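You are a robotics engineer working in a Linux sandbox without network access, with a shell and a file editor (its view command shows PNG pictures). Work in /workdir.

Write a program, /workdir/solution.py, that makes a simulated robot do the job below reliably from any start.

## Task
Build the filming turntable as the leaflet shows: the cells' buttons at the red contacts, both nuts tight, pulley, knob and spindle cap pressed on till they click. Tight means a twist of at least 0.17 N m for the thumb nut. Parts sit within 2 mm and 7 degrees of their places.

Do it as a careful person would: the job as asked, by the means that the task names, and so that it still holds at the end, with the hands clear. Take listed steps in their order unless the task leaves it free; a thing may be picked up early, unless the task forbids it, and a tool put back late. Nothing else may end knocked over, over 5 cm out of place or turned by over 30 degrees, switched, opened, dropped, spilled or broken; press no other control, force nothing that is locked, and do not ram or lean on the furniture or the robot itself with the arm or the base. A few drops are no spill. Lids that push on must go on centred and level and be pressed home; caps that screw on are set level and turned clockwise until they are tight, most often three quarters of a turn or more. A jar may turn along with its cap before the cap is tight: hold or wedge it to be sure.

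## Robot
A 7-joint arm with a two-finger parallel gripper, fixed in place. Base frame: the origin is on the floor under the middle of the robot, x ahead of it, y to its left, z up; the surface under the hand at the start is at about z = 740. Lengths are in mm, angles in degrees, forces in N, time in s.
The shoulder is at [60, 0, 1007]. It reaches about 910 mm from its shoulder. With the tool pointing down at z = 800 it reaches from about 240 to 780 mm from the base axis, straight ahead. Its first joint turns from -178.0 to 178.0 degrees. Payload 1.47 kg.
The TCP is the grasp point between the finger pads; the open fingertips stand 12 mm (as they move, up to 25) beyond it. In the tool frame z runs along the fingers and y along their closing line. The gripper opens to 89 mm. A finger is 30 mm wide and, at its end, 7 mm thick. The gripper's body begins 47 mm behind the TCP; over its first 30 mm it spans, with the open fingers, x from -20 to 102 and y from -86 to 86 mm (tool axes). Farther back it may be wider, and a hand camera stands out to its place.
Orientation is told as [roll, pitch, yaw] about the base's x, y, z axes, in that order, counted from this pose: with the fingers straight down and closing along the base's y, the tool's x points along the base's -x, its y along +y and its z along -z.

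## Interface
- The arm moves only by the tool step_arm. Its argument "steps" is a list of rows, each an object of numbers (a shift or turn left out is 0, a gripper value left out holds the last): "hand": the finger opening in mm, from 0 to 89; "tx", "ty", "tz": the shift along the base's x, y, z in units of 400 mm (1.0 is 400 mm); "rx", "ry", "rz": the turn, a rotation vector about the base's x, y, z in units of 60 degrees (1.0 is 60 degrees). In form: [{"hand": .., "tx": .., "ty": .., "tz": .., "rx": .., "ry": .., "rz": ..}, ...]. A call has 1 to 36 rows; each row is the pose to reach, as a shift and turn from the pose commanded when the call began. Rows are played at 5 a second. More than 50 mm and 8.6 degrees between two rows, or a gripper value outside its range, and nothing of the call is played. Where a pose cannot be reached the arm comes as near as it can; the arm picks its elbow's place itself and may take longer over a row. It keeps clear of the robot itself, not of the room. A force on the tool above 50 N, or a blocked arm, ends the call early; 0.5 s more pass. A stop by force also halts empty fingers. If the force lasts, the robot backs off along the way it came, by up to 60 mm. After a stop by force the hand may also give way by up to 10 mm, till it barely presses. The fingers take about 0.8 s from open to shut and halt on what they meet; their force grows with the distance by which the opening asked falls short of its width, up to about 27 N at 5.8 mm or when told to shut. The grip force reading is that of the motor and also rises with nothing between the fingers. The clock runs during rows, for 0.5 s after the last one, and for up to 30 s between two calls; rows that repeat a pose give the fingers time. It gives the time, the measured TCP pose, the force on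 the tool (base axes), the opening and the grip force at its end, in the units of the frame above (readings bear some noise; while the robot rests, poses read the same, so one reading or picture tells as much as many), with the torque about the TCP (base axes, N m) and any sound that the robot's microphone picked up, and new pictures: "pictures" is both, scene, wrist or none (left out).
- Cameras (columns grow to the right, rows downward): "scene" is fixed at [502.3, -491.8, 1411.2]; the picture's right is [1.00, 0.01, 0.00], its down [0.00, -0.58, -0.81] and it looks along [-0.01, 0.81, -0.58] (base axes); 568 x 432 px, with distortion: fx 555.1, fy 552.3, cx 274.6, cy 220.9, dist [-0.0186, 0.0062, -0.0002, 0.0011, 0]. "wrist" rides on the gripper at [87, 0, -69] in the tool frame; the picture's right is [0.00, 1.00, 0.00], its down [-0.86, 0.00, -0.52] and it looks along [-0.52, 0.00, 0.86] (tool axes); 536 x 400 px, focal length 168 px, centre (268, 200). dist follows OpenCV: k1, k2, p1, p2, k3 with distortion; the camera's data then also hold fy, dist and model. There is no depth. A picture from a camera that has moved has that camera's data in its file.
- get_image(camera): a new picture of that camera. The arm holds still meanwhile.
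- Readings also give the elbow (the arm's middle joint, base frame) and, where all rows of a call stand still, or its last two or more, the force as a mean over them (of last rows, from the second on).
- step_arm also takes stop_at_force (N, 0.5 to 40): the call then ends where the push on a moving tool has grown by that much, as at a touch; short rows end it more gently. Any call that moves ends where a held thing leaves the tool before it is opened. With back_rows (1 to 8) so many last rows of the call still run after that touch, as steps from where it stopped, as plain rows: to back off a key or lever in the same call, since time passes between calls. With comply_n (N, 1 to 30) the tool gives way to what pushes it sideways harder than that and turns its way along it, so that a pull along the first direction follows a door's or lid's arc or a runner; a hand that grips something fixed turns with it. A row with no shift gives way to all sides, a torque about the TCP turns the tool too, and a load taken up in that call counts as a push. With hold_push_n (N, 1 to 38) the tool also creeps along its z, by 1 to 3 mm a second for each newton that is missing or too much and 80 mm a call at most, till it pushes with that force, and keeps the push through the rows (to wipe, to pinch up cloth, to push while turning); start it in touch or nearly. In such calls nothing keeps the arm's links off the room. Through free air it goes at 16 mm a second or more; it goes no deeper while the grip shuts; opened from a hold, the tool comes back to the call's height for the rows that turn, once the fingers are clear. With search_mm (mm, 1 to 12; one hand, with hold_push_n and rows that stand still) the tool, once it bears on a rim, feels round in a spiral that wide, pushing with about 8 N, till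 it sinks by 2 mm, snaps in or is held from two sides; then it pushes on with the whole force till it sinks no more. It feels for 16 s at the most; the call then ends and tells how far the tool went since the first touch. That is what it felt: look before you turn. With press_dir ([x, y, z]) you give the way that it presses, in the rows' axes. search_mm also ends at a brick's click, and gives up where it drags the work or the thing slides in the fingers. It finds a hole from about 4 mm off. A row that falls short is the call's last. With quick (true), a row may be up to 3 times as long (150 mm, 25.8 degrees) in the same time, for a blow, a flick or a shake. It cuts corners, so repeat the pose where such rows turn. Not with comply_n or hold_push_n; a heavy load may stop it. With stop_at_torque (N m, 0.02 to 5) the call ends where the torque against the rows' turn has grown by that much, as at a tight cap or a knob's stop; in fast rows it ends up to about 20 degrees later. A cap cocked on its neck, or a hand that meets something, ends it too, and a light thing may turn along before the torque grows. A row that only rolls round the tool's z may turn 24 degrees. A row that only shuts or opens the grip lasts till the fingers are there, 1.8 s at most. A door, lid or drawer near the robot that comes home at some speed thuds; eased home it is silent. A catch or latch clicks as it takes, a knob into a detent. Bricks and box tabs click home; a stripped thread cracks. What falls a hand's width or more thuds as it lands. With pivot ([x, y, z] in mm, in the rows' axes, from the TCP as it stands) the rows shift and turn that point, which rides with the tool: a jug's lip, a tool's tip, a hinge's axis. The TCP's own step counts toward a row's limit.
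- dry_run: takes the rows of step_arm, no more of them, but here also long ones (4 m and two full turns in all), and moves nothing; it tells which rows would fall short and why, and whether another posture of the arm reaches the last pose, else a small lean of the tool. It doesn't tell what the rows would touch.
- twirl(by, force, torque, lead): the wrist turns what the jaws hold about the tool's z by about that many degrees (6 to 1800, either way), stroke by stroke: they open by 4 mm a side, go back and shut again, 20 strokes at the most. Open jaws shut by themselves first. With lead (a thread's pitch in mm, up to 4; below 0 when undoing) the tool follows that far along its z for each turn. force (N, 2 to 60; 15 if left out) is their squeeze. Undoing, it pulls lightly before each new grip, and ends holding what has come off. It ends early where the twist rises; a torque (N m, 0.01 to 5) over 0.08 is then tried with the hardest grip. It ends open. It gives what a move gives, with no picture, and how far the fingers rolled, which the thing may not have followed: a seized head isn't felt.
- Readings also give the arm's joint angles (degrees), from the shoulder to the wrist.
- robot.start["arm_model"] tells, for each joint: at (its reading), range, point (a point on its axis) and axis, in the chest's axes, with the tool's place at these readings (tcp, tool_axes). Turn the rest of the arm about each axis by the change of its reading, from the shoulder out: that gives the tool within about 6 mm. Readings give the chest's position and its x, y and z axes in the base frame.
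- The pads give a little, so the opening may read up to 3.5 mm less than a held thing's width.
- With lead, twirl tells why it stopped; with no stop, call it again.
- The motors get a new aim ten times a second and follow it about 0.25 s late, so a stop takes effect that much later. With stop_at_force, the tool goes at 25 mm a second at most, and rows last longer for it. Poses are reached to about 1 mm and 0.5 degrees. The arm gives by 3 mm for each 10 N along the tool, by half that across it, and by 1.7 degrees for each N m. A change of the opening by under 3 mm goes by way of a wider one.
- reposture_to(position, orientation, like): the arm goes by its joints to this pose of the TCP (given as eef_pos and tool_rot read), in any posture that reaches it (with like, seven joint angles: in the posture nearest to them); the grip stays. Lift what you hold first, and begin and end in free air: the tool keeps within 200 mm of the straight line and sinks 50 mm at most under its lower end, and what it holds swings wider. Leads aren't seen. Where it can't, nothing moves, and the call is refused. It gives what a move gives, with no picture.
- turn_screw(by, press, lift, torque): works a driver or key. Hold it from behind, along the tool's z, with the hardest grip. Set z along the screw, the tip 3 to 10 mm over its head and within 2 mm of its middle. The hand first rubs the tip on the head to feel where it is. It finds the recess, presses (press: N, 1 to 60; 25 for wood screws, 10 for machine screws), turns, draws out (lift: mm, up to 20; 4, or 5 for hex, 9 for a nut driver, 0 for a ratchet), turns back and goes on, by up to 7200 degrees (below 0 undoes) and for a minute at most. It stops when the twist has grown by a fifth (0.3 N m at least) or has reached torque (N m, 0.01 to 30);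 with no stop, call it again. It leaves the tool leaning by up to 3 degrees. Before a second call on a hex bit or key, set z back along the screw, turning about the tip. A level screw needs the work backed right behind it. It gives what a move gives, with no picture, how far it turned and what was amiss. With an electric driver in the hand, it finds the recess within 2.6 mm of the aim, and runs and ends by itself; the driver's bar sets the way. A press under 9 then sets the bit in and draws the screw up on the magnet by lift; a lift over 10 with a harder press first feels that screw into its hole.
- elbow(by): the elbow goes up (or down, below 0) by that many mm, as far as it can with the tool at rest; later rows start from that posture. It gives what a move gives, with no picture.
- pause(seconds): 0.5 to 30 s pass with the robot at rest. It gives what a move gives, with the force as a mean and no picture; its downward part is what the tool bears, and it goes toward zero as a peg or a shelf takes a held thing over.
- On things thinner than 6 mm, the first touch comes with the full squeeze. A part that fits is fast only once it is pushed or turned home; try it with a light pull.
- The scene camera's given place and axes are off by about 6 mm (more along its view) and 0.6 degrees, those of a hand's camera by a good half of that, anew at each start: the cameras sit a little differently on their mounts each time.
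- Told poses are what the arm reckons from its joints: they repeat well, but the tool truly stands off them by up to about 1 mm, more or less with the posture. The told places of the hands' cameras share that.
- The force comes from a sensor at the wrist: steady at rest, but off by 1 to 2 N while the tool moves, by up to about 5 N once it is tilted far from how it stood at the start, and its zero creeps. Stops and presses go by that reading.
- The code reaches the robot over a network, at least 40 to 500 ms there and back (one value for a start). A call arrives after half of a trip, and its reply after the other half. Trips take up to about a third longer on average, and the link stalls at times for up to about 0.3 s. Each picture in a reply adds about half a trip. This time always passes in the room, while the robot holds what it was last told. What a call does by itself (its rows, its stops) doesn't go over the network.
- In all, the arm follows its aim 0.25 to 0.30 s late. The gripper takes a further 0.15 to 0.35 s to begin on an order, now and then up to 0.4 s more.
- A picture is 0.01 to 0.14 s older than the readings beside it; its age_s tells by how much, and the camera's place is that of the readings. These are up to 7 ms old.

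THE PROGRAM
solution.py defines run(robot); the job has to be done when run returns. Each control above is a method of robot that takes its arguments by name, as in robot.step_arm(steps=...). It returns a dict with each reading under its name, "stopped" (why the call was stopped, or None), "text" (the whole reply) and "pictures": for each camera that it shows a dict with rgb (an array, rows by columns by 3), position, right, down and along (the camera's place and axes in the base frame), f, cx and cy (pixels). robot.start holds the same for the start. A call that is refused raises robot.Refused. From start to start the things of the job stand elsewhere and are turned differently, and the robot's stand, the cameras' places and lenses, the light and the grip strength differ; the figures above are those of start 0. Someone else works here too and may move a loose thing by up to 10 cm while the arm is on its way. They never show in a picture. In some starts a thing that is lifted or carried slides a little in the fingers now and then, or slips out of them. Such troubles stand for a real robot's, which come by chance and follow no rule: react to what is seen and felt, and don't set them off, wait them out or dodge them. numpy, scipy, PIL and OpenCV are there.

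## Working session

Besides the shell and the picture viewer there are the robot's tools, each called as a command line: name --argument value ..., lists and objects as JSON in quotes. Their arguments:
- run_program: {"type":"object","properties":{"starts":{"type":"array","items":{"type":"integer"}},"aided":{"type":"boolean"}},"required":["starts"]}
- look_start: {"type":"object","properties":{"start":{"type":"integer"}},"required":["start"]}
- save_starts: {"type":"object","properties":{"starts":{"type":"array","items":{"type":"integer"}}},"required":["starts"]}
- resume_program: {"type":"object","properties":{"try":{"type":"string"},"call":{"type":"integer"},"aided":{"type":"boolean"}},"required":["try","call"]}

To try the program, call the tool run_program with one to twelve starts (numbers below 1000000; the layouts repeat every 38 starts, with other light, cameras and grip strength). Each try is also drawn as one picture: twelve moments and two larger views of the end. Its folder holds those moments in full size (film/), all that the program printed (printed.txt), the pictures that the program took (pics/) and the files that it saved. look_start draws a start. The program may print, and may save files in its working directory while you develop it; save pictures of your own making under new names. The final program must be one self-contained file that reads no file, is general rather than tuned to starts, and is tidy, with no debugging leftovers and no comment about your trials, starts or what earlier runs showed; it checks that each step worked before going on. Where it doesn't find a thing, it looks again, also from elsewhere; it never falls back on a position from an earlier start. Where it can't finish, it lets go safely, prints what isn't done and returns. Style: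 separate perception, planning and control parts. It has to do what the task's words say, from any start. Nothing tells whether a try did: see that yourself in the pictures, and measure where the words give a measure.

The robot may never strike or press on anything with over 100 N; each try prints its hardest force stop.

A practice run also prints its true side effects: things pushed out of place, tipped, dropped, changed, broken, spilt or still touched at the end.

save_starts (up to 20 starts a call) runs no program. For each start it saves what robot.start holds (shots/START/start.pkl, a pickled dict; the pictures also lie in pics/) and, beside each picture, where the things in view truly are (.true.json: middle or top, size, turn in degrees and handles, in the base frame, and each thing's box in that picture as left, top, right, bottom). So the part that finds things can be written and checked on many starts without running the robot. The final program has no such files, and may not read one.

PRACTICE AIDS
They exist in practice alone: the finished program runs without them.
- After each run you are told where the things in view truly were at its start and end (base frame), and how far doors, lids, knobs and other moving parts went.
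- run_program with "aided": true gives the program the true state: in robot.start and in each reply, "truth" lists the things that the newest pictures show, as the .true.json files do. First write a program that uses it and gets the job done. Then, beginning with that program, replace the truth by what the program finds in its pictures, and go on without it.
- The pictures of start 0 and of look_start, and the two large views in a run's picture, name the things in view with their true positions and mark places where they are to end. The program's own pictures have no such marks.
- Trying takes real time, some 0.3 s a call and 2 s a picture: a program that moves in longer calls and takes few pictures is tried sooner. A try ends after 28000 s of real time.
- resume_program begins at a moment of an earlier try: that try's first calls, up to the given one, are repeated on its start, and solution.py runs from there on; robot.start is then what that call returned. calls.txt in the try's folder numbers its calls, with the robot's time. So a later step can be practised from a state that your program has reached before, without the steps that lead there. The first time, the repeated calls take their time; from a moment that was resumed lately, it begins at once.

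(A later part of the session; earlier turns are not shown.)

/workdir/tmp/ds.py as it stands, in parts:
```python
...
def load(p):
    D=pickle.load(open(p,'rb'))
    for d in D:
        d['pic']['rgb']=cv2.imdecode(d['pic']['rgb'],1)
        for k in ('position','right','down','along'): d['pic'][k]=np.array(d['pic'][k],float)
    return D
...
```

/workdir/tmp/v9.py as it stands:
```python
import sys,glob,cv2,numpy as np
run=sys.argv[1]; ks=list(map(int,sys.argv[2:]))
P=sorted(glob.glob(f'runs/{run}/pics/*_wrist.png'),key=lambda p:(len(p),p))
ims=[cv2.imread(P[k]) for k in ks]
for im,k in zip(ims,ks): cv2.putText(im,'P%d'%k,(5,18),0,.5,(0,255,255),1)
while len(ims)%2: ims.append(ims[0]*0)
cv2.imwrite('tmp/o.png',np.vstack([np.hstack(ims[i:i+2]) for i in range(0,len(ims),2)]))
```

```bash
cd /workdir && grep -h "^  pull" runs/0[23]*/log.txt | sed 's/[][]/ /g' | awk '{print $4, $5}' | sort -n | awk '{printf "%s/%s ", $1,$2}'; echo; grep -c "does not take its thread" runs/0[123]*/printed.txt | grep -v ":0"; cat src/d_see.py | sed -n 1,470p
```

```text
-9.3/0.3 -8.7/0.3 -8.4/0.1 -8.2/0.0 -8.2/0.3 -7.9/0.2 -7.8/0.3 -7.6/-1.9 -7.3/0.4 -7.2/0.5 -7.1/0.0 -7.1/0.4 -7.1/0.5 -6.9/0.3 -6.8/0.3 -6.8/0.4 -6.7/0.1 -6.7/0.3 -6.5/0.6 -6.4/0.6 -6.4/0.6 -6.3/0.3 -6.2/0.6 -6./0.5 -5.8/0.3 -5.8/0.5 -5.8/0.6 -5.7/0.3 -5.7/0.3 -5.6/0.6 -5.5/0.3 -5.5/0.5 -5.5/0.6 -5.4/0.3 -5.3/0.1 -5.3/0.8 -5.2/0.3 -5.2/0.5 -5.1/0.1 -5.1/0.6 -5.1/0.6 -5./0.3 -5./0.5 -4.9/0.6 -4.8/0.5 -4.8/0.6 -4.8/0.7 -4.6/0.6 -4.3/0.5 -3.7/0.6 -3.5/0.2 -3.3/0.9 -2.4/-6. -1.3/-2.6 -1.3/0.6 -0.4/-0.6 3.4/-2.4 4.5/-5.8 
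runs/034_start48210/printed.txt:1
runs/034_start91827/printed.txt:1
runs/035_start91827/printed.txt:1


# ======================================================================================================================
# Perception
# ======================================================================================================================

DAZZLING = 5.25                      # brass that is brighter than this loses its colour
ASLANT, FALLEN = 3.5, 35.0           # tilts beyond which a thing is first set down level, or stood up
CHROMA = np.float32([(1, 0), (-0.5, 0.866), (-0.5, -0.866)])  # from log red, green and blue
FAINT = 0.012                        # an edge this steep (per pixel) counts half


@dataclass(eq=False)
class Thing:
    """One thing of a kind, where it was last seen."""
    kind: Kind
    pose: np.ndarray
    score: float = 0.0
    berth: float = 0.0               # how much farther than usual the hand keeps away from it

    @property
    def position(self):
        return self.pose[:3, 3]

    def solids(self):
        return [solid.placed(self.pose) for solid in self.kind.solids]


def sample(image, pixels):
    """The image's values at these pixels, and nothing outside it."""
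    flat = np.asarray(pixels, np.float32).reshape(-1, 2)
    padded = np.concatenate([flat, np.zeros((1024 - len(flat) % 1024, 2), np.float32)]).reshape(-1, 1024, 2)
    values = cv2.remap(image, padded, None, cv2.INTER_LINEAR).reshape((-1,) + image.shape[2:])
    return values[:len(flat)].reshape(pixels.shape[:-1] + image.shape[2:])


def grain(tones):
    """Each pixel's edge direction as a doubled angle (cos, sin), with a length that nears 1 at any clear edge."""
    gx, gy = (cv2.Sobel(tones, cv2.CV_32F, *order, scale=1 / 8)[..., :3] for order in ((1, 0), (0, 1)))
    xx, yy, xy = (gx * gx).sum(-1), (gy * gy).sum(-1), (gx * gy).sum(-1)
    return np.stack([xx - yy, 2 * xy], -1) / (xx + yy + FAINT ** 2)[..., None]


def glints(brightness, chroma):
    """How much brighter each pixel's middle is than all round it, on grey or on wood, at the best of a few sizes."""
    soft, best = cv2.GaussianBlur(brightness, (0, 0), 0.7), 0.0
    for radius in (4, 5.5, 8, 11):
        reach = int(radius * 1.3) + 1
        off = np.hypot(*np.mgrid[-reach:reach + 1, -reach:reach + 1])
        middle, rim = np.uint8(off <= radius / 2), np.uint8(np.abs(off - 1.15 * radius) <= 0.6)
        best = np.maximum(best, cv2.dilate(soft, middle) - cv2.dilate(soft, rim))
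    around, wood = cv2.GaussianBlur(chroma, (0, 0), 3), direction(WOOD[0])[:2]
    return best * np.exp(-(norm(around - np.maximum(around @ wood, 0)[..., None] * wood) / 0.15) ** 2)


def doubled(normals):
    return np.stack([normals[..., 0] ** 2 - normals[..., 1] ** 2, 2 * normals[..., 0] * normals[..., 1]], -1)


def likeness(tones, colour):
    """From 0 to 1: how well tones (brightness, two chroma axes and glint) show a colour."""
    hue, tolerance, saturation = colour
    strength = np.clip(norm(tones[..., 1:3]) / saturation, 0, 1)
    if hue is None:
        return (1 - strength ** 2) * (np.clip(tones[..., 3] / 0.3, 0, 1) if colour is GLINT else 1)
    match = strength * np.exp(-(wrap(heading(tones[..., 1:3]) - hue) / (1.5 * tolerance)) ** 4).astype(np.float32)
    return np.maximum(match, np.clip((tones[..., 0] - DAZZLING) * 6, 0, 0.8)) if colour is BRASS else match


def commonest(chroma):
    bins = np.arange(-0.4, 0.401, 0.01)
    counts = ndimage.gaussian_filter(np.histogram2d(*chroma.reshape(-1, 2).T, bins=(bins, bins))[0], 1.5)
    return bins[list(np.unravel_index(counts.argmax(), counts.shape))] + 0.005


def tones_of(rgb, casts):
    """Log brightness, chroma and glint. The colour cast that the grey table shows is noted and taken out."""
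    logs = np.log(cv2.GaussianBlur(np.asarray(rgb, np.float32), (0, 0), 0.6) + 20)
    casts.append(commonest(logs[:240:2, ::2] @ CHROMA))
    white = np.float32(np.median(casts, 0) @ np.linalg.pinv(CHROMA))
    brightness, chroma = logs.mean(-1), np.minimum(logs - white, np.log(255 + 20) - white.max()) @ CHROMA
    return np.dstack([brightness, chroma, glints(brightness, chroma)]).astype(np.float32)


def told_place(picture):
    return frame(np.column_stack([picture[axis] for axis in ('right', 'down', 'along')]), picture['position'])


class View:
    """A picture of the hand camera. All views share its colour `casts` and `mount`, the correction of its place."""

    def __init__(self, picture, tool, width, mount, casts):
        self.told, self.tool, self.width, self.mount = told_place(picture), tool, width, mount
        self.focal, self.centre = picture['f'], np.array([picture['cx'], picture['cy']])
        self.tones = tones_of(picture['rgb'], casts)
        self.free = self.past_hand()
        self.grain = grain(self.tones) * self.free[..., None]

    @property
    def pose(self):
        return self.told @ self.mount

    def past_hand(self):
        """1 where the picture shows the room, 0 on the hand and along the border."""
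        free = np.zeros(self.tones.shape[:2], np.uint8)
        free[2:-78, 2:-2] = 1
        for box in finger_boxes(self.width):
            corners = self.project(apply(self.tool, list(itertools.product(*box.T))))
            cv2.fillConvexPoly(free, cv2.convexHull(np.round(corners).astype(np.int32)), 0)
        return cv2.erode(free, np.ones((5, 5), np.uint8)).astype(np.float32)

    def project(self, points, pose=None):
        local = apply(inverse(self.pose if pose is None else pose), points)
        return local[..., :2] * (self.focal / np.maximum(local[..., 2:], 5.0)) + self.centre

    def shows(self, points):
        return sample(self.free, self.project(points)) > 0.99

    def outline(self, kind, pose, others=()):
        """The kind's edges that this view shows at that pose: their points in its frame and normals in the picture."""
        eye = self.pose[:3, 3]
        points, tangents = kind.outline(apply(inverse(pose), eye))
        placed = apply(pose, points)
        run = self.project(apply(pose, points + tangents)) - self.project(placed)
        shown = self.shows(placed) & ~hidden(others, eye, placed) & (norm(run) > 0.3 * self.focal / norm(placed - eye))
        return points[shown], unit(run[shown]) @ [[0, 1], [-1, 0]]

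    def match(self, kind, pose, window, others=()):
        """Finds the steepest edge within a window of pixels across each edge of the drawing."""
        points, normals = self.outline(kind, pose, others)
        pixels = self.project(apply(pose, points))
        offsets = np.arange(-window - 0.5, window + 0.51, 0.25)
        profile = sample(self.tones, pixels[:, None] + normals[:, None] * offsets[:, None])
        steep = norm(profile[:, 4:, :3] - profile[:, :-4, :3])
        offsets = offsets[2:-2]
        peaks = (steep[:, 1:-1] >= steep[:, :-2]) & (steep[:, 1:-1] > steep[:, 2:])
        worth = peaks * np.sqrt(steep[:, 1:-1]) * np.exp(-0.7 * (offsets[1:-1] / window) ** 2)
        best, each = worth.argmax(1) + 1, np.arange(len(points))
        before, top, after = (steep[each, best + k] for k in (-1, 0, 1))
        offset = offsets[best] + 0.125 * (before - after) / np.minimum(before - 2 * top + after, -1e-6)
        found = peaks.any(1) & (top > 2 * FAINT)
        weight = np.sqrt(top / (top + 8 * FAINT))
        return points[found], (pixels + normals * offset[:, None])[found], (normals * weight[:, None])[found]


def nudge(pose, values):
    """Shifts a pose and turns it about its own origin; takes one set of six values or many."""
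    values = np.asarray(values, float)
    poses = np.tile(pose, values.shape[:-1] + (1, 1))
    poses[..., :3, :3] = Rotation.from_rotvec(values[..., 3:], degrees=True).as_matrix() @ pose[:3, :3]
    poses[..., :3, 3] += values[..., :3]
    return poses


def rate(kind, poses, views, others=()):
    """How well the pictures bear out each of some neighbouring poses: (edges, paint), both 1 at best."""
    edges, paint = np.zeros((2, len(poses))), np.zeros((len(kind.paint), 2, len(poses)))
    turned, placed = poses[:, :3, :3].transpose(0, 2, 1), poses[:, None, :3, 3]
    for view in views:
        points, normals = view.outline(kind, poses[0], others)
        step = 1 + len(points) // 200
        weight = 1e4 / norm(poses[0, :3, 3] - view.pose[:3, 3]) ** 2
        found = sample(view.grain, view.project(points[::step] @ turned + placed))
        edges[0] += weight * step * (found * doubled(normals[::step])).sum((1, 2))
        edges[1] += weight * len(points)
        for total, (colour, spots) in zip(paint, kind.paint):
            first = apply(poses[0], spots)
            spots = spots[view.shows(first) & ~hidden(others, view.pose[:3, 3], first)]
            total[0] += weight * likeness(sample(view.tones, view.project(spots @ turned + placed)), colour).sum(1)
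            total[1] += weight * len(spots)
    return edges[0] / (edges[1] + 1), (paint[:, 0] / (paint[:, 1] + 0.1)).mean(0)


def merit(edges, paint):
    return edges * (0.3 + 0.7 * paint) + 0.3 * (paint - 1)


def assess(kind, pose, views, others=()):
    return Thing(kind, pose, merit(*rate(kind, pose[None], views, others))[0])


def search(kind, pose, views, spread, others=(), rounds=5, count=300):
    """Closes in on the best pose within about that spread (three shifts and three turns) by sampling."""
    chance, spread = np.random.default_rng(0), np.array(spread, float)
    for _ in range(rounds):
        values = chance.uniform(-1, 1, (count, 6)) * spread
        values[0] = 0
        best = values[np.argsort(-merit(*rate(kind, nudge(pose, values), views, others)))[:6]]
        pose, spread = nudge(pose, best[0]), np.clip(2 * np.abs(best - best[0]).mean(0), 0.4 * spread, 0.8 * spread)
    return pose


def misfit(view, camera, pose, match):
    points, pixels, normals = match
    return ((view.project(apply(pose, points), camera) - pixels) * normals).sum(1)


def fit(kind, pose, views, spread, others=(), windows=(2.5, 1.5, 1.2)):
    """Lays the drawing's edges on the pictures' to a fraction of a pixel, moving it only where spread allows."""
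    free = np.array(spread) > 0
    axes = np.diag(np.array(spread, float))[free]
    for window in windows:
        matches = [view.match(kind, pose, window, others) for view in views]

        def errors(x):
            trial = nudge(pose, x @ axes)
            return np.concatenate([misfit(view, view.pose, trial, match) for view, match in zip(views, matches)]
                                  + [0.3 * x])

        pose = nudge(pose, least_squares(errors, np.zeros(len(axes)), loss='cauchy', f_scale=window / 4).x @ axes)
    return pose


def calibrate(start, views):
    """Finds the camera's true mount and the base's pose together, from views at several places and turns of the wrist.

    The base's height has to be right in the pose to start from."""
    mount, pose = views[0].mount, start
    seen = [fit(BASE, search(BASE, pose, [view], (12, 12, 12, 0, 0, 3), rounds=8), [view], (3, 3, 3, 0, 0, 1))
            for view in views]
    trust = np.array([3.0, 3.0, 7.0, 0.5, 0.5, 0.5])
    axes = np.eye(6)[[0, 1, 5]]
    x = np.zeros(9)
    for window in (2.0, 2.0, 1.5, 1.2):
        matches = [view.match(BASE, at, window) for view, at in zip(views, seen)]

        def errors(x):
            trial, camera = nudge(start, x[6:] @ axes), nudge(np.eye(4), x[:6])
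            return np.concatenate([misfit(view, view.told @ camera, trial, match)
                                   for view, match in zip(views, matches)] + [np.tile(0.3 * x[:6] / trust, 10)])

        x = least_squares(errors, least_squares(errors, x, loss='soft_l1').x, loss='cauchy', f_scale=window / 4).x
        mount[:], pose = nudge(np.eye(4), x[:6]), nudge(start, x[6:] @ axes)
        seen = [pose] * len(views)
    return assess(BASE, pose, views)


class Chart:
    """The views, seen from straight above on level planes and averaged, for finding things anywhere on the table."""

    def __init__(self, views, table, middle, half):
        self.views, self.table, self.corner, self.half = views, table, middle[:2] - half, half
        self.layers = {}

    def flatten(self, height, cell):
        """The spectrum of the edge directions on a plane at this height over the table, and the mean tones there."""
        size = cv2.getOptimalDFTSize(int(2 * self.half / cell))
        sums, weights = np.zeros((size, size, 6), np.float32), np.full((size, size, 1), 0.15, np.float32)
        for view in self.views:
            eye = view.pose[:3, 3]
            low, high = (np.clip(((eye[:2] - self.corner) / cell).astype(int) + by, 0, size) for by in (-240, 240))
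            if (high > low).all():
                points = np.stack(np.meshgrid(*map(np.arange, low, high), 0), -1)[:, :, 0] * cell
                points += np.append(self.corner, self.table + height)
                pixels = view.project(points).astype(np.float32)
                weight = (sample(view.free, pixels) * (250 / norm(points - eye)).astype(np.float32) ** 3)[..., None]
                flat, window = sample(view.tones, pixels), np.s_[low[1]:high[1], low[0]:high[0]]
                sums[window] += np.dstack([grain(flat), flat]) * weight
                weights[window] += weight
        return cv2.dft(sums[..., :2] / weights), (sums[..., 2:] / weights).astype(np.float16)

    def layer(self, *key):
        self.layers[key] = self.layers.pop(key, None) or self.flatten(*key)
        if len(self.layers) > 6:
            del self.layers[next(iter(self.layers))]
        return self.layers[key]

    def correlate(self, height, cell, points, normals):
        """The spectrum of how well a level plane bears out some edges, for each shift of them."""
        spectrum = self.layer(height, cell)[0]
        template = np.zeros_like(spectrum)
        np.add.at(template, tuple(np.round(points[:, 1::-1] / cell).astype(int).T), doubled(normals))
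        return cv2.mulSpectrums(spectrum, cv2.dft(template), 0, conjB=True)

    def places(self, kind, count, extra_rests=()):
        """The likeliest poses of a kind, lying level."""
        cell = 3.0 if kind.radius > 40 else 1.5
        points, tangents = kind.outline(Z * 1e5)
        levels = np.round(points[:, 2] / 2) * 2
        common = [level for level in np.unique(levels) if np.mean(levels == level) > 0.08 and level < 60]
        colour, spots = kind.paint[0]
        best, yaws, rests = -np.inf, 0, 0
        for rest in kind.rests + extra_rests:
            paint = likeness(self.layer(rest + round(spots[0, 2] / 2) * 2, cell)[1].astype(np.float32), colour)
            paint = cv2.GaussianBlur(paint, (0, 0), (0.5 + norm(spots[:, :2]).mean() / 1.5) / cell)
            for yaw in np.arange(0, kind.symmetry or 1, np.degrees(2 * cell / kind.radius), np.float32):
                rim, normals = apply(turn(Z * yaw), points), apply(turn(Z * (yaw + 90)), tangents)
                total = sum(self.correlate(rest + level, cell, rim[levels == level], normals[levels == level])
                            for level in common)
                score = merit(cv2.idft(total, flags=cv2.DFT_SCALE)[..., 0] / int(np.isin(levels, common).sum()), paint)
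                best, yaws, rests = (np.where(score > best, *pair)
                                     for pair in ((score, best), (yaw, yaws), (rest, rests)))
        peaks = np.argwhere(best == ndimage.maximum_filter(best, int(min(kind.radius, 25) * 1.5 / cell)))
        peaks = map(tuple, peaks[np.argsort(-best[tuple(peaks.T)])[:count]])
        return [upright(*self.corner + cell * np.array(at[::-1]), self.table + rests[at], yaws[at]) for at in peaks]


def solids_of(things, near=None, within=np.inf):
    return [solid for thing in things if near is None or apart(thing.pose, near) < within + thing.kind.radius
            for solid in thing.solids()]


def overlap(thing, others):
    """The share of a thing that lies inside other things."""
    middle = Z * thing.kind.height / 2
    points = apply(thing.pose, np.concatenate([middle + share * (thing.kind.edges[::7, 0] - middle)
                                               for share in (0.3, 0.7)]))
    inside = np.zeros(len(points), bool)
    for solid in solids_of(others, thing.pose, thing.kind.radius):
        if len(solid.planes):
            inside |= (points @ solid.planes[:, :3].T < solid.planes[:, 3]).all(1)
    return inside.mean()


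def nearest(views, pose, count=4):
    showing = [view for view in views if view.shows(apply(pose, dots(6, 8))).mean() > 0.5]
    return sorted(showing, key=lambda view: norm(view.pose[:3, 3] - pose[:3, 3]))[:count]


def exposure(kind, pose, views, others):
    """The share of a thing's outline that other things and the hand leave in view."""
    whole = sum(len(kind.outline(apply(inverse(pose), view.pose[:3, 3]))[0]) for view in views)
    return sum(len(view.outline(kind, pose, others)[0]) for view in views) / max(whole, 1)


def on_table(place, radius, views, others):
    """Whether the grey table or known things lie round a place, and not the floor beyond the table's edge."""
    points = place + np.vstack([dots(radius + by, 0) for by in (12, 30)])
    return np.mean([(norm(sample(view.tones, view.project(points))[:, 1:3]) < 0.13)
                    | hidden(others, view.pose[:3, 3], points) for view in views]) > 0.5


def floor_under(pose, things):
    """The height over the table of the base's plate or the tray's board, if one of them is under this pose."""
    for thing in things:
        if thing.kind in (BASE, TRAY):
            slab = thing.kind.solids[0].edges[:, 0]
            if (np.abs(apply(inverse(thing.pose), pose[:3, 3])[:2]) < slab.max(0)[:2]).all():
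                return slab[:, 2].max()
    return 0.0


def laid(kind, attitudes, place):
    """Poses of a kind, so turned, with its middle above a place and its lowest point level with it."""
    offsets = attitudes[..., :3, 2] * kind.height / 2
    offsets[..., 2] = (attitudes[..., 2, :3] @ kind.edges[:, 0].T).min(-1)
    return moved(attitudes, place - offsets - attitudes[..., :3, 3])


def tumbles(kind):
    """The ways in which a kind may lie on a level floor after a fall."""
    rolls = range(0, kind.symmetry or 1, 30)
    ways = [turn(Y * tilt) @ turn(Z * roll) for tilt in (0, 180) for roll in rolls]
    ways += [turn(Z * yaw) @ turn(Y * 90) @ turn(Z * roll) for yaw in range(0, 360, 30) for roll in rolls[::3]]
    return ways if kind in TUMBLING else []


def right_way_up(kind, pose, guess, views, others):
    """The pose of a plain cylinder or its reverse, whichever has the bore where one is seen."""
    likely = unit(guess[:3, 2] + 1.2 * Z)

    def evidence(way):
        facing = [view for view in views if unit(way[:3, 3] - view.pose[:3, 3]) @ way[:3, 2] > 0.35]
        return rate(BORES[kind], way[None], facing, others)[0][0] + 0.18 * way[:3, 2] @ likely

    return max([pose, pose @ shift(z=kind.height) @ turn(X * 180)], key=evidence)


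def locate(kind, guess, views, things, table, doubt=4.0, upset=False):
    """The best pose of a kind near a guess: at rest on what is under it, or else higher up.

    The board may also lie aslant, and so may a thing that is upset; a squat one even on its side or its head."""
    others = solids_of(things, guess, kind.radius + 40)
    yaw = min(10.0, np.degrees(2 * doubt / kind.radius)) if kind.symmetry else 0.0
    lean = 6.0 * (kind is BOARD or upset and kind not in (CELL, BALL))
    count = int(np.clip(6 * doubt ** 2, 100, 600))
    floor = floor_under(guess, things)
    rest = min((floor, max(floor, kind.rests[0])), key=lambda height: abs(table + height - guess[2, 3]))
    place = np.append(apply(guess, Z * kind.height / 2)[:2], table + rest)

    def best(poses, spread):
        pose = max(poses, key=lambda each: assess(kind, each, views, others).score)
        return assess(kind, fit(kind, pose, views, spread, others), views, others)

    poses = [search(kind, upright(*place, yaw_of(guess)), views, (doubt, doubt, 0, 0, 0, yaw), others, 4, count)]
    thing = best(poses, (2, 2, 0, 0, 0, yaw / 2))
    poses = [search(kind, laid(kind, way, place), views, (8, 8, 0, 0, 0, 15), others, 5, 200)
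             for way in tumbles(kind) * upset]
    if poses:
        thing = max(thing, best(poses, (2, 2, 0, 0, 0, 5)), key=lambda each: each.score + 0.03 * (each is thing))
    poses = [search(kind, guess, views, (doubt, doubt, 4, 0, 0, yaw), others, 4, count)]
    if lean:
        starts = [poses[0] @ turn(Z * angle) for angle in range(0, kind.symmetry or 1, 45)] + [thing.pose] * upset
        poses += [search(kind, moved(start, Z * 4), views, (8, 8, 8, 25, 25, 25), others, 7) for start in starts]
    free = best(poses, (2, 2, 2, lean, lean, yaw / 2))
    if tilt_of(free.pose) < (ASLANT if kind.radius > 20 else 12):
        free.pose = upright(*free.position, yaw_of(free.pose))
    aloft = (tilt_of(free.pose) > 0.1
             or free.position[2] > table + floor - 2 and abs(free.position[2] - table - rest) > 3.5)
    if aloft and free.score > thing.score + (0.08 if kind in TUMBLING and upset else 0.04):
        thing = free
    if upset and kind in BORES:
        thing.pose = right_way_up(kind, thing.pose, guess, views, others)
    thing.score *= min(1.0, 0.3 + 0.35 * len(views)) * min(1.0, exposure(kind, thing.pose, views, others) / 0.4)
    return thing


def discover(chart, kind, count, things, refuted=(), upset=False, lenience=1.0, extra_rests=()):
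    """Up to count things of a kind that the chart shows and that are neither known nor refuted."""
    leaflets = [inverse(thing.pose) for thing in things if thing.kind is LEAFLET]
    tried = []
    for pose in chart.places(kind, count + 40, extra_rests):
        views, others = nearest(chart.views, pose), solids_of(things, pose, kind.radius + 60)
        printed = any(abs(x) < 215 and y > 0 for x, y, _ in (apply(leaflet, pose[:3, 3]) for leaflet in leaflets))
        false = any(thing.kind is kind and apart(thing.pose, pose) < 8 for thing in refuted)
        if (views and not (printed or false) and len(tried) < count + 3 + 2 * upset
                and overlap(Thing(kind, pose), things) < 0.5 and exposure(kind, pose, views, others) > 0.25
                and on_table(np.append(pose[:2, 3], chart.table), kind.radius, views, others)):
            tried.append(locate(kind, pose, views, things, chart.table, upset=upset))
    found = []
    for thing in sorted(tried, key=lambda each: -each.score):
        if len(found) < count and thing.score > kind.least * lenience and overlap(thing, things + found) < 0.25:
            found.append(thing)
    return found


def slide_between(kind, held, before, after):
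    """How a held thing has slid down and swung between two views, as a motion in the tool frame."""
    pose = fit(kind, before.tool @ held, [before], (1, 1, 1, 0, 0, 0))
    points, pixels, normals = before.match(kind, pose, 1.5)
    offsets = pixels - before.project(apply(pose, points))
    points, normals = apply(inverse(before.tool) @ pose, points), doubled(normals)
    pivot, down = shift(held[0, 3], 0, fingertip(after.width) - 4), -after.tool[2, :3]
    swings = range(-30, 31, 2) if kind in (CELL, COVER, BOARD) else [0]
    slides, swings = (each.ravel() for each in np.meshgrid(np.append(0, np.arange(0.75, 12, 0.25)), swings))
    motions = np.array([moved(pivot @ turn(Y * swing) @ inverse(pivot), down * slide)
                        for slide, swing in zip(slides, swings)])
    found = sample(after.grain, np.array([after.project(apply(after.tool @ motion, points))
                                          for motion in motions]) + offsets)
    scores = (found * normals).sum((1, 2)) / (norm(normals).sum() + 1e-6)
    best = np.argmax(scores - (0.08 + 0.008 * slides) * (slides != 0) - (0.1 + 0.003 * np.abs(swings)) * (swings != 0))
    log('  slide', slides[best], swings[best], round(scores[best], 2), 'still', scores[(slides == 0) & (swings == 0)], 'best', slides[scores.argmax()], swings[scores.argmax()], round(scores.max(), 2))  #DEV
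    return motions[best] if scores[best] > 0.3 else np.eye(4)


def squared(pose, view):
    """The held motor's pose, turned about its shaft till its near flat runs along the lines in the view."""
    flat = MOTOR_FLAT * np.sign(apply(inverse(pose), view.pose[:3, 3])[0])
    grid = np.stack(np.meshgrid(flat, np.linspace(-7, 7, 25), np.arange(-1.5, 17.5, 0.25)), -1)[:, 0]

    def straightness(each):
        tones = sample(view.tones, view.project(apply(each, grid)))[..., :3]
        steps = tones[:, 2:] - tones[:, :-2]
        return (steps.mean(0) ** 2).sum() / ((steps ** 2).mean(0).sum() + 1e-6)

    return max((pose @ turn(Z * yaw) for yaw in np.arange(-12, 12.1, 0.5)), key=straightness)


def discover_leaflet(chart, base):
    """The leaflet, which leans back somewhere behind the base, or None."""
    tried = []
    for pose in chart.places(LEAFLET, 60):
        outward = direction(azimuth(base.position))
        pose = pose if pose[:3, 1] @ outward > 0 else pose @ turn(Z * 180)
        x, y, _ = apply(inverse(pose), base.position)
        if abs(x) < 300 and -300 < y < -72 and pose[:3, 1] @ outward > 0.7 and len(tried) < 4:
            pose = search(LEAFLET, pose, chart.views, (50, 3, 0, 0, 0, 1), rounds=6)
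            tried.append(assess(LEAFLET, fit(LEAFLET, pose, chart.views, (3, 3, 0, 0, 0, 1)), chart.views))
    return max(tried, key=lambda each: each.score, default=None)
```

```bash
cd /workdir && python tmp/v9.py 034_start48210 76 78 80 82 85 86 131 133
```

```text
(no output)
```

View /workdir/tmp/o.png

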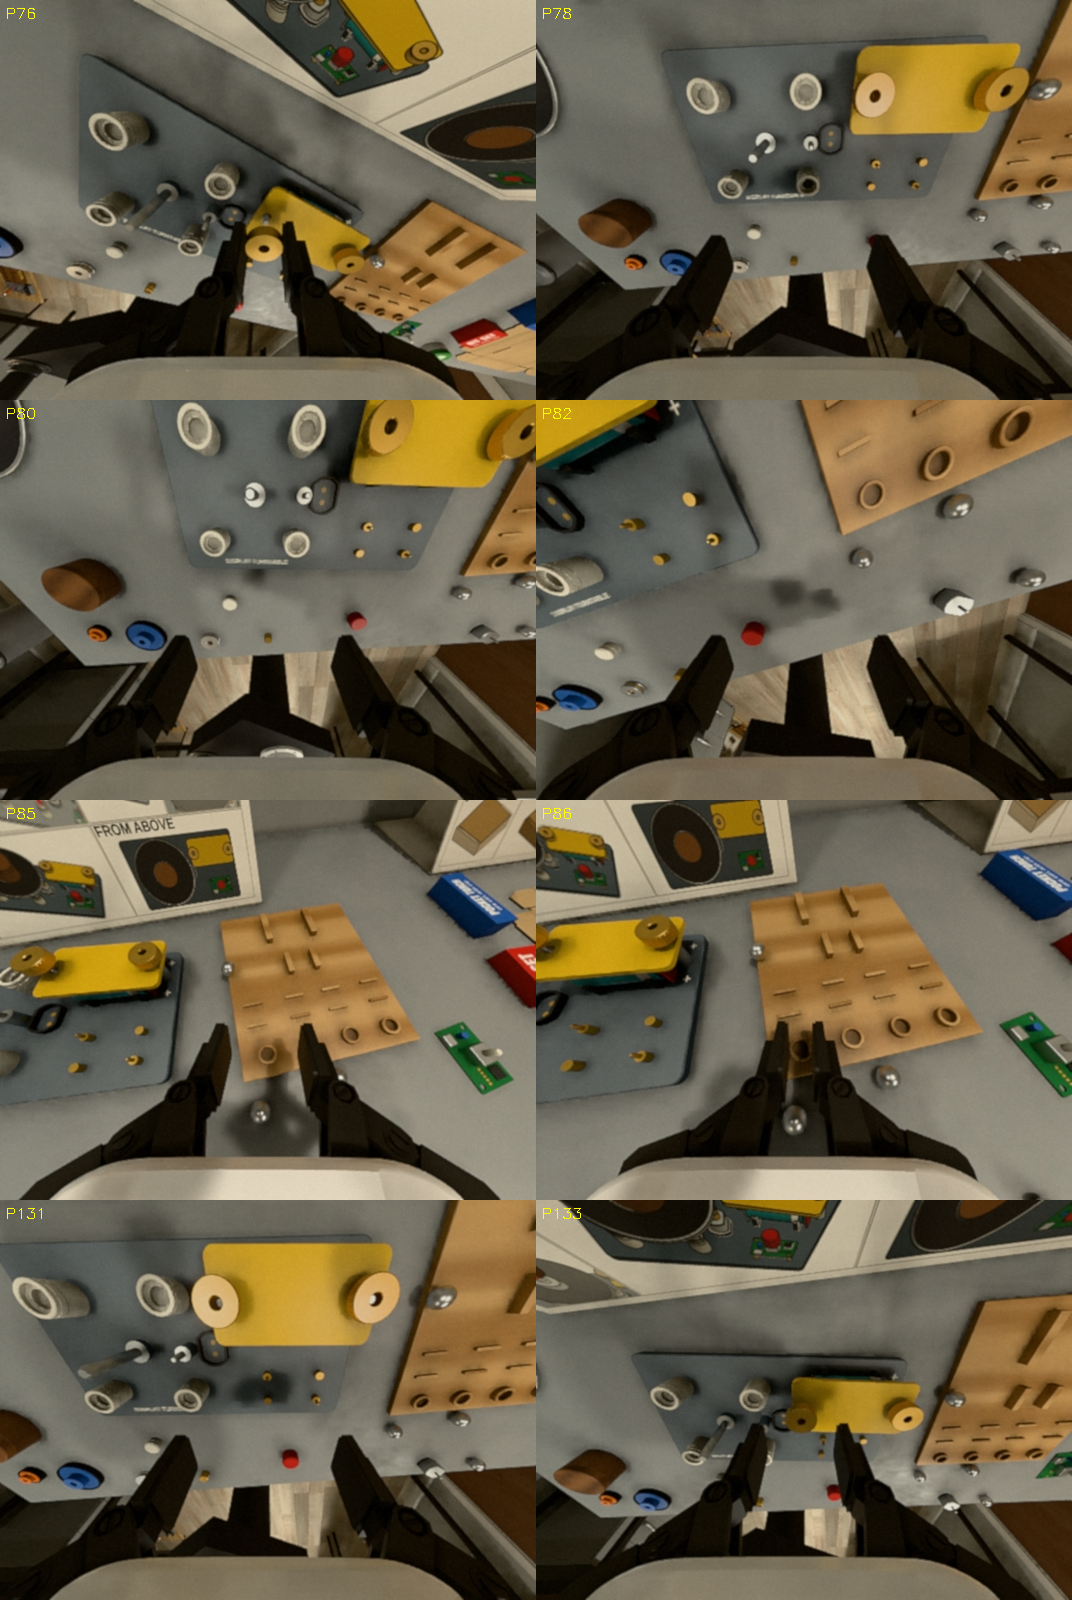

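```bash
cd /workdir && cat runs/034_start7413/printed.txt; python - <<'E'
import glob,json
P=sorted(glob.glob('runs/034_start7413/pics/*_wrist.json'),key=lambda p:(len(p),p))
for k,p in enumerate(P):
    d=json.load(open(p))
    if 38<=k<62: print(k,p.split('/')[-1][:3],[round(x) for x in d['position']],end=' | ')
E
cat src/e_reach.py src/f_plan.py
```

```text
Trying again: the arm was stopped in row 15: the held thing left the tool; the commanded pose is now the measured one
Trying again: the thumb nut cannot be taken where it lies
Trying again: the fingers met something above the thumb nut
Trying again: the fingers met something above the thumb nut
Trying again: the fingers met something above the thumb nut
Trying again: the fingers met something above the thumb nut
Trying again: the thumb nut cannot be taken where it lies
Stopped, as the attempts are used up. Not fitted: thumb nut, thrust bearing, control board, motor, knob, pulley, drive wheel, idler wheel, ball, ball, ball, ball, platter, spindle cap, riser
38 093 [535, 478, 912] | 39 095 [484, 522, 912] | 40 096 [488, 238, 882] | 41 097 [451, 294, 882] | 42 098 [545, 310, 864] | 43 102 [546, 310, 836] | 44 104 [463, 498, 895] | 45 108 [523, 380, 931] | 46 109 [457, 448, 930] | 47 110 [496, 226, 930] | 48 112 [444, 305, 930] | 49 113 [469, 503, 940] | 50 114 [399, 552, 940] | 51 115 [520, 198, 881] | 52 117 [489, 258, 881] | 53 118 [580, 271, 864] | 54 122 [580, 272, 836] | 55 124 [396, 554, 898] | 56 187 [505, 511, 920] | 57 188 [452, 552, 920] | 58 189 [60, 692, 928] | 59 190 [-38, 554, 928] | 60 191 [60, 434, 928] | 61 193 [209, 367, 928] | 

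# ======================================================================================================================
# Planning: reach
# ======================================================================================================================

SHOULDER = np.array([60.0, 0.0, 1007.0])
ARM_SPAN = 644.5                     # shoulder to wrist, a little short of the stretched arm
WRIST_BACK, WRIST_ASIDE = 247.0, 76.0
NEAREST = 255.0                      # the robot's own body keeps the tool this far from its axis
TWIST_LIMIT = 155.0                  # of the last joint, counted from the camera facing away from the shoulder
FINGERS_DOWN = turn(Y * 180)


def azimuth(position):
    return heading(position - SHOULDER)


def stance(pose):
    """A tool pose as numbers that can be blended: distance, azimuth, height, outward and sideways lean, twist."""
    position, along = pose[:3, 3], pose[:3, 2]
    bearing = azimuth(position)
    axis = unit(np.cross(-Z, along)) * np.degrees(np.arccos(np.clip(-along[2], -1, 1)))
    twist = wrap(yaw_of(turn(-axis) @ pose) - bearing)
    return np.array([norm((position - SHOULDER)[:2]), bearing, position[2],
                     -axis @ direction(bearing + 90), axis @ direction(bearing), twist])


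def pose_of(distance, bearing, height, outward=0.0, sideways=0.0, twist=0.0):
    lean = turn(sideways * direction(bearing) - outward * direction(bearing + 90))
    position = SHOULDER * [1, 1, 0] + distance * direction(bearing) + Z * height
    return moved(lean @ turn(Z * (bearing + twist + 180)) @ FINGERS_DOWN, position)


def wrist_of(poses):
    """Where the wrist's joint stands at these tool poses, and the way from it to the tool's axis."""
    along = poses[..., :3, 2]
    flange = poses[..., :3, 3] - WRIST_BACK * along
    aside = unit(flange - SHOULDER - ((flange - SHOULDER) * along).sum(-1, keepdims=True) * along)
    return flange - WRIST_ASIDE * aside, aside


def reachable(poses):
    """Which of these tool poses the arm reaches, short of its full stretch, its body and its last joint's ends."""
    wrist, aside = wrist_of(poses)
    twist = np.degrees(np.arccos(np.clip((aside * poses[..., :3, 0]).sum(-1), -1, 1)))
    inner = np.min([norm((poses @ point)[..., :2]) for point in ((0, 0, 0, 1), (107, 0, -70, 1), (0, 0, -250, 1))], 0)
    return (norm(wrist - SHOULDER) < ARM_SPAN) & (twist < TWIST_LIMIT) & (inner > NEAREST)


def blend(start, end, step=30.0, angle=7.5):
    """Poses from one to another that swing round the shoulder and keep the last joint off its ends."""
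    first, last = stance(start), stance(end)
    change = last - first
    change[1] = wrap(change[1])
    length = norm(np.array([change[0], np.radians(change[1]) * max(first[0], last[0]), change[2]]))
    turning = norm(change[3:5]) + abs(change[1] + change[5]) + np.radians(abs(change[1])) * norm(last[3:5])
    count = int(max(1, np.ceil(length / step), np.ceil(turning / angle)))
    return [pose_of(*(first + change * k / count)) for k in range(1, count)] + [end]


def line(start, end, step=30.0, angle=7.5):
    """Poses along the straight line from one to another."""
    way, swing = end[:3, 3] - start[:3, 3], turn_between(start, end)
    count = int(max(1, np.ceil(norm(way) / step), np.ceil(norm(swing) / angle)))
    return [frame((turn(swing * k / count) @ start)[:3, :3], start[:3, 3] + way * k / count)
            for k in range(1, count + 1)]


# ======================================================================================================================
# Planning: clearance, grips, viewpoints and paths
# ======================================================================================================================

class Relief:
    """The heights of all things round a place. What is above them can be reached straight from above."""

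    def __init__(self, things, floor, middle, half=260.0, cell=1.0):
        self.corner, self.cell = middle[:2] - half, cell
        size = int(2 * half / cell) + 1
        self.heights = np.full((size, size), floor, np.float32)
        for solid, berth in [(solid, thing.berth) for thing in things for solid in thing.solids()]:
            low = np.clip(self.index(solid.edges[:, 0].min(0) - berth) - 1, 0, size)
            high = np.clip(self.index(solid.edges[:, 0].max(0) + berth) + 2, 0, size)
            if len(solid.planes) and (high > low).all():
                cells = np.stack(np.meshgrid(*map(np.arange, low, high), 0, indexing='ij'), -1)[:, :, 0]
                bottom, top = solid.pierce(cells * cell + np.append(self.corner, 0), Z, berth)
                part = self.heights[low[0]:high[0], low[1]:high[1]]
                part[:] = np.where(bottom < top, np.maximum(part, top), part)
        self.widened = {}

    def index(self, points):
        return np.rint((points[..., :2] - self.corner) / self.cell).astype(int)

    def gap(self, poses, points, margin):
        """For each pose, the least height of its points over anything within the margin of them."""
        if margin not in self.widened:
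            steps = np.arange(-int(margin / self.cell), int(margin / self.cell) + 1) * self.cell
            self.widened[margin] = cv2.dilate(self.heights, np.uint8(np.hypot(*np.meshgrid(steps, steps)) <= margin))
        gaps = [np.zeros(0)]
        for first in range(0, len(poses), 400):
            some = poses[first:first + 400]
            placed = points @ some[:, :3, :3].transpose(0, 2, 1) + some[:, None, :3, 3]
            cells = np.clip(self.index(placed), 0, len(self.heights) - 1)
            gaps.append((placed[..., 2] - self.widened[margin][cells[..., 0], cells[..., 1]]).min(1))
        return np.concatenate(gaps)


def twists(poses):
    """How far the camera is turned from facing away from the shoulder."""
    return np.abs(wrap(heading(poses[..., :3, 0]) - azimuth(poses[..., :3, 3])))


def raised(poses, by):
    return shift(z=by) @ poses


@dataclass
class Grip:
    """A tool pose in a thing's frame, the width held and a cost that grows as the hold gets worse."""
    tool: np.ndarray
    width: float
    cost: float
    rank: int


@functools.cache
def grips(kind):
    """All the ways to hold a kind in which the pads cover enough of it and the fingers touch nothing else of it."""
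    own = Relief([Thing(kind, np.eye(4))], -100.0, np.zeros(3), 110.0, 0.5)
    found = []
    for rank, hold in enumerate(HOLDS[kind]):
        band, tip = np.linspace(hold.low, hold.high, 21)[:, None] * Z, fingertip(hold.width)
        length = hold.high - hold.low
        depths = np.append(np.linspace(hold.least + 0.8, length + 2, 5), length + 4.5)
        tried = []
        for along, yaw, pitch, roll, slide, depth in itertools.product(
                hold.along, hold.yaws, hold.pitches, hold.rolls, hold.slide, depths):
            sunk = depth + hold.width / 2 * np.sin(np.radians(abs(roll)))
            tool = (shift(z=hold.high) @ turn(Z * yaw) @ turn(X * roll) @ turn(Y * pitch) @ FINGERS_DOWN
                    @ shift(-slide, 0, sunk - tip))
            sides = [apply(inverse(tool), band + direction(yaw + 90.0) * side * hold.width / 2) for side in (-1, 1)]
            covered = min(np.mean((np.abs(side[:, 0]) < 13.5) & (side[:, 2] < tip - 0.5)) for side in sides)
            if covered * length >= hold.least:
                cost = (3 * (1 - covered) + 0.15 * max(0, 12 - depth) + abs(pitch) / 8 + abs(roll) / 3 + abs(slide) / 10
                        + 3 * rank)
                tried.append(Grip(shift(along) @ tool, hold.width, cost + abs(along) / 10, rank))
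        clear = own.gap(np.array([grip.tool for grip in tried]), finger_points(hold.width + 4.5), 0.5) > 0.9
        found += [grip for grip, fine in zip(tried, clear) if fine]
    return found


@functools.cache
def own_turns(kind, any_yaw=False):
    """The turns that bring a kind onto itself; or all that keep it level."""
    yaws = range(0, 360, 15 if any_yaw else kind.symmetry or 15)
    rolls = {CELL: range(-24, 25, 8 if any_yaw else 2), BALL: (0, -7, 7)}.get(kind, [0])
    pitches = range(-48, 49, 8) if kind is BALL else [0]
    middle = shift(z=kind.height / 2)
    return np.array([middle @ turn(Z * yaw) @ turn(X * roll) @ turn(Y * pitch) @ inverse(middle)
                     for roll, pitch, yaw in itertools.product(rolls, pitches, yaws)])


@functools.cache
def hand_points(width, spare):
    return np.concatenate([finger_points(width), finger_points(width + spare)]), body_points(width + spare)


def hand_costs(tools, widths, relief, spare):
    """What it costs to have the fingers at these poses, shut and open by the spare width; inf where they can't be."""
    costs = np.where(reachable(tools) & reachable(raised(tools, 25.0)),
                     lean_of(tools) / 12 + twists(tools) / 200, np.inf)
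    for width in np.unique(widths):
        fingers, body = hand_points(width, spare)
        for points, margin, above, penalty in ((fingers, 1.0, 0.9, np.inf), (body, 8.0, 4.0, np.inf),
                                               (fingers, 2.3, 0.9, 2.5), (fingers, 4.5, 0.9, 1.0),
                                               (fingers, 1.0, 1.9, 0.8)):
            some = np.flatnonzero(np.isfinite(costs) & (widths == width))
            costs[some[relief.gap(tools[some], points, margin) < above]] += penalty
    return costs


def best_tools(pose, turns, options, relief, spare, sweep=0):
    """For each grip, the cheapest tool pose that holds a thing so at this pose or a turn of it, and its cost.

    With a sweep, the hand must be able to go on clockwise through that many of the turns."""
    tools = pose @ turns[None] @ np.array([grip.tool for grip in options])[:, None]
    widths = np.repeat([grip.width for grip in options], len(turns))
    costs = hand_costs(tools.reshape(-1, 4, 4), widths, relief, spare).reshape(len(options), -1)
    costs = np.max([np.roll(costs, k, 1) for k in range(sweep + 1)], 0)
    return tools[np.arange(len(options)), costs.argmin(1)], costs.min(1)


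PICK_SPARE, RELEASE_SPARE = 8.0, 4.5
LEAST_STROKE = 75                    # the shortest stroke in which a nut is screwed on


@dataclass
class Transfer:
    """The tool's pose in a thing's frame, the width held and how the thing is turned in its goal's frame."""
    tool: np.ndarray
    width: float
    turn: np.ndarray
    cost: float


def plan_transfer(thing, goal, others, table, exact=True):
    """The best grip that suits both where a thing lies and its goal, or None.

    An exact transfer ends at a seat; any other leaves the thing level, turned any way."""
    kind = thing.kind
    if kind in TUMBLING and tilt_of(thing.pose) > FALLEN:
        return None if exact else plan_righting(thing, goal, others, table)
    here, there = Relief(others, table, thing.position), Relief(others, table, goal[:3, 3])
    options = sorted((grip for grip in grips(kind) if not (exact and kind in (BOARD, CELL) and grip.rank)),
                     key=lambda grip: grip.cost)
    sweep = LEAST_STROKE // 15 if exact and kind is NUT else 0
    best, put_turns = None, own_turns(kind, not exact)
    for first in range(0, len(options), 40):
        some = options[first:first + 40]
        if best and best.cost < some[0].cost + 1:
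            break
        takes, costs = best_tools(thing.pose, own_turns(kind), some, here, PICK_SPARE)
        for grip, take, cost in zip(some, takes, costs + [grip.cost for grip in some]):
            if cost < (best.cost if best else np.inf):
                (put,), (more,) = best_tools(goal, put_turns, [grip], there, RELEASE_SPARE, sweep)
                if cost + more < (best.cost if best else np.inf):
                    tool = inverse(thing.pose) @ take
                    best = Transfer(tool, grip.width, inverse(goal) @ put @ inverse(tool), cost + more)
    return best


def leaning_costs(tools, width, relief, spare):
    """The hand's costs where it may lean so far that the wrist's housing comes near the things."""
    costs = hand_costs(tools, np.full(len(tools), width), relief, spare)
    housings = moved(np.tile(np.eye(4), (len(tools), 1, 1)), wrist_of(tools)[0])
    return np.where(relief.gap(housings, patch(110, 110, -60), 20.0) > 5, costs, np.inf)


def plan_righting(thing, spot, others, table):
    """A transfer that turns a fallen thing about the fingers' closing line, or None.

    It ends at a spot, so nearly upright that it stands when it is let go, or else ready for a next such turn."""
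    kind, top = thing.kind, thing.pose[:3, 2]
    hold = HOLDS[kind][0]
    middle = apply(thing.pose, Z * (hold.low + hold.high) / 2)
    bearings = heading(top) + np.arange(0, 360, 180 if top[2] > -0.95 else 30)
    ways = np.array(list(itertools.product(bearings, range(-56, 57, 8), (0, -5, 5, -9, 9, -12, 12),
                                           (0.5, 2.5, 4.5, 7))))
    takes = np.array([upright(*middle, bearing) @ turn(Y * pitch) @ FINGERS_DOWN
                      @ shift(slide, 0, depth - fingertip(hold.width)) for bearing, pitch, slide, depth in ways])
    costs = leaning_costs(takes, hold.width, Relief(others, table, middle, 340.0), PICK_SPARE)
    costs += np.abs(ways[:, 2]) / 6 + 8 / (ways[:, 3] + 0.5)
    tools, costs = inverse(thing.pose) @ takes[np.isfinite(costs)], costs[np.isfinite(costs)]
    there, plans = Relief(others, table, spot[:3, 3], 340.0), []
    for lean, fall in itertools.product(range(-32, 57, 8), (0, 3, 7) if len(tools) else ()):
        goals = laid(kind, pose_of(0.0, azimuth(spot[:3, 3]), 0.0, lean) @ inverse(tools), spot[:3, 3] + Z * fall)
        tilts = tilt_of(goals)
        outcomes = np.select([tilts < 30, np.abs(tilts - 90) < 20, tilts > 165],
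                             [tilts / 4, 20 + np.abs(tilts - 90) / 2, 50], np.inf)
        some = np.flatnonzero(np.isfinite(outcomes))
        totals = (costs[some] + outcomes[some] + fall / 1.5
                  + leaning_costs(goals[some] @ tools[some], hold.width, there, RELEASE_SPARE))
        plans += [Transfer(tools[k], hold.width, inverse(spot) @ goals[k], total)
                  for k, total in zip(some, totals) if total < np.inf]
    return min(plans, key=lambda plan: plan.cost, default=None)


def plan_put(load, width, spots, things, table):
    """The pose of a held thing at the first of some spots where the hand can set it down, or None."""
    for spot in spots:
        tools, costs = best_tools(raised(spot, 6), own_turns(load.kind, True), [Grip(inverse(load.pose), width, 0, 0)],
                                  Relief(things, table, spot[:3, 3]), RELEASE_SPARE)
        if np.isfinite(costs[0]):
            return raised(tools[0] @ load.pose, -6)
    return None


def screwed(tool, axis, angle):
    """The tool's pose after a clockwise turn about the plumb line through a point."""
    return shift(*axis) @ turn(Z * -angle) @ shift(*-axis) @ tool


def plan_stroke(tool, axis, width, things, table):
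    """The angles, from where the hand now holds a nut, between which it has room to turn it."""
    angles = np.arange(-165, 166, 15)
    tools = np.array([screwed(tool, axis, angle) for angle in angles])
    free = np.isfinite(hand_costs(tools, np.full(len(tools), width), Relief(things, table, axis), RELEASE_SPARE))
    free &= np.abs(stance(tool)[5] - angles) < TWIST_LIMIT - 10
    runs = ndimage.label(free | ((angles >= 0) & (angles <= LEAST_STROKE)))[0]
    angles = angles[runs == runs[len(angles) // 2]]
    return max(angles[0], angles[-1] - 165), angles[-1]


HOOK_WIDTH = 78.0


def plan_hook(cover, others, table):
    """A tool pose with the open fingers' corners behind the cover's far edge and the way to draw it in, or None."""
    away = cover.pose[:3, 1] * np.sign(cover.pose[:3, 1] @ direction(azimuth(cover.position)))
    tools = []
    for lean, gap in itertools.product(range(8, 57, 4), (4, 6)):
        corner = cover.position + away * (27 + gap + 6 * np.tan(np.radians(lean))) - Z * 2
        tools.append(shift(*corner) @ turn(Z * heading(away)) @ turn(Y * (180 - lean)) @ turn(Z * 180)
                     @ shift(15, 0, -fingertip(HOOK_WIDTH)))
    tools = np.array(tools)
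    costs = hand_costs(tools, np.full(len(tools), HOOK_WIDTH), Relief(others + [cover], table, cover.position), 0.0)
    return (tools[costs.argmin()], -away) if np.isfinite(costs.min()) else None


def free_spots(kind, things, ground, table, near):
    """Poses on the bare table and in easy reach where a kind can wait, the best first."""
    relief = Relief(things, table, ground.mean(0), 600.0, 3.0)
    room = ndimage.distance_transform_edt(relief.heights < table + 1) * relief.cell - kind.radius
    hull = cv2.convexHull(ground[:, :2].astype(np.float32))
    spots = []
    for distance, bearing in itertools.product(range(330, 640, 15), np.arange(-50, 50, 2.0) + azimuth(ground.mean(0))):
        point = pose_of(distance, bearing, table)[:3, 3]
        if cv2.pointPolygonTest(hull, tuple(point[:2]), True) > kind.radius / 2 + 10:
            spare = room[tuple(np.clip(relief.index(point), 0, len(room) - 1))]
            if spare > 8:
                spots.append((norm(point - near) / 30 - min(spare, 40), shift(*point)))
    return [pose for _, pose in sorted(spots, key=lambda spot: spot[0])]


def within_reach(pose):
    """The pose, drawn toward the shoulder or pushed away from it as far as need be."""
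    inward = -direction(azimuth(pose[:3, 3]))
    tries = (moved(pose, inward * by * way) for by in range(0, 150, 3) for way in (1, -1))
    return next((each for each in tries if reachable(each)), pose)


def safe_height(poses, things, table, width, load):
    """The height of the TCP at which hand and load clear all things, small unknown ones too, at all these poses."""
    poses = np.array(poses)
    relief = Relief(things, table + 20, poses[:, :3, 3].mean(0), apart(poses[0], poses[-1]) / 2 + 450, 3.0)
    points = np.concatenate([finger_points(width)[::3], body_points(width), load])
    return (poses[:, 2, 3] + 11 - relief.gap(poses, points, 10.0)).max()


def route(start, end, things, table, width, load):
    """Poses from start to end: straight up, across above all things and straight down, with a rest at each corner."""
    height = max(safe_height([start] + blend(start, end, 8.0, 4.0), things, table, width, load),
                 min(start[2, 3], end[2, 3]))
    first, last = (within_reach(raised(pose, max(0.0, height - pose[2, 3]))) for pose in (start, end))
    up = line(start, first, 20.0) + [first] if first[2, 3] > start[2, 3] + 1 else []
    down = [last] * 2 + line(last, end, 15.0) if last[2, 3] > end[2, 3] + 1 else [end]
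    return up + [within_reach(pose) for pose in blend(first, last, 24.0 if len(load) else 42.0)] + down


def viewpoint(target, things, table, camera, start, height, aside):
    """A free tool pose, not far from the start, from which the camera looks down on the target."""
    relief = Relief(things, table + 22, target, 400.0, 3.0)
    bearing = azimuth(target)
    poses, costs = [], []
    for lean, twist, up, back in itertools.product((0, 12, 24, 36), range(-120, 121, 30),
                                                   (0, 25, 55, 90), (0, 35, 70, 110)):
        tool = pose_of(0.0, bearing, 0.0, lean, 0.0, twist)
        eye = target - direction(bearing) * back + direction(bearing + 90) * aside + Z * (height + up)
        tool = moved(tool, eye - (tool @ camera)[:3, 3])
        x, y, z = apply(inverse(tool @ camera), target)
        if abs(x) < 0.9 * z and -0.7 * z < y < 0.05 * z:
            poses.append(tool)
            costs.append(up / 25 + back / 25 + lean / 30 + abs(twist - stance(start)[5]) / 150)
    poses = np.array(poses)
    fine = reachable(poses) & (relief.gap(poses, np.concatenate([finger_points(OPEN), body_points(OPEN)]), 9.0) > 8)
    if not fine.any():
        raise Trouble('there is no room to look at a place')
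    return poses[np.argmin(np.where(fine, costs, np.inf))]
```

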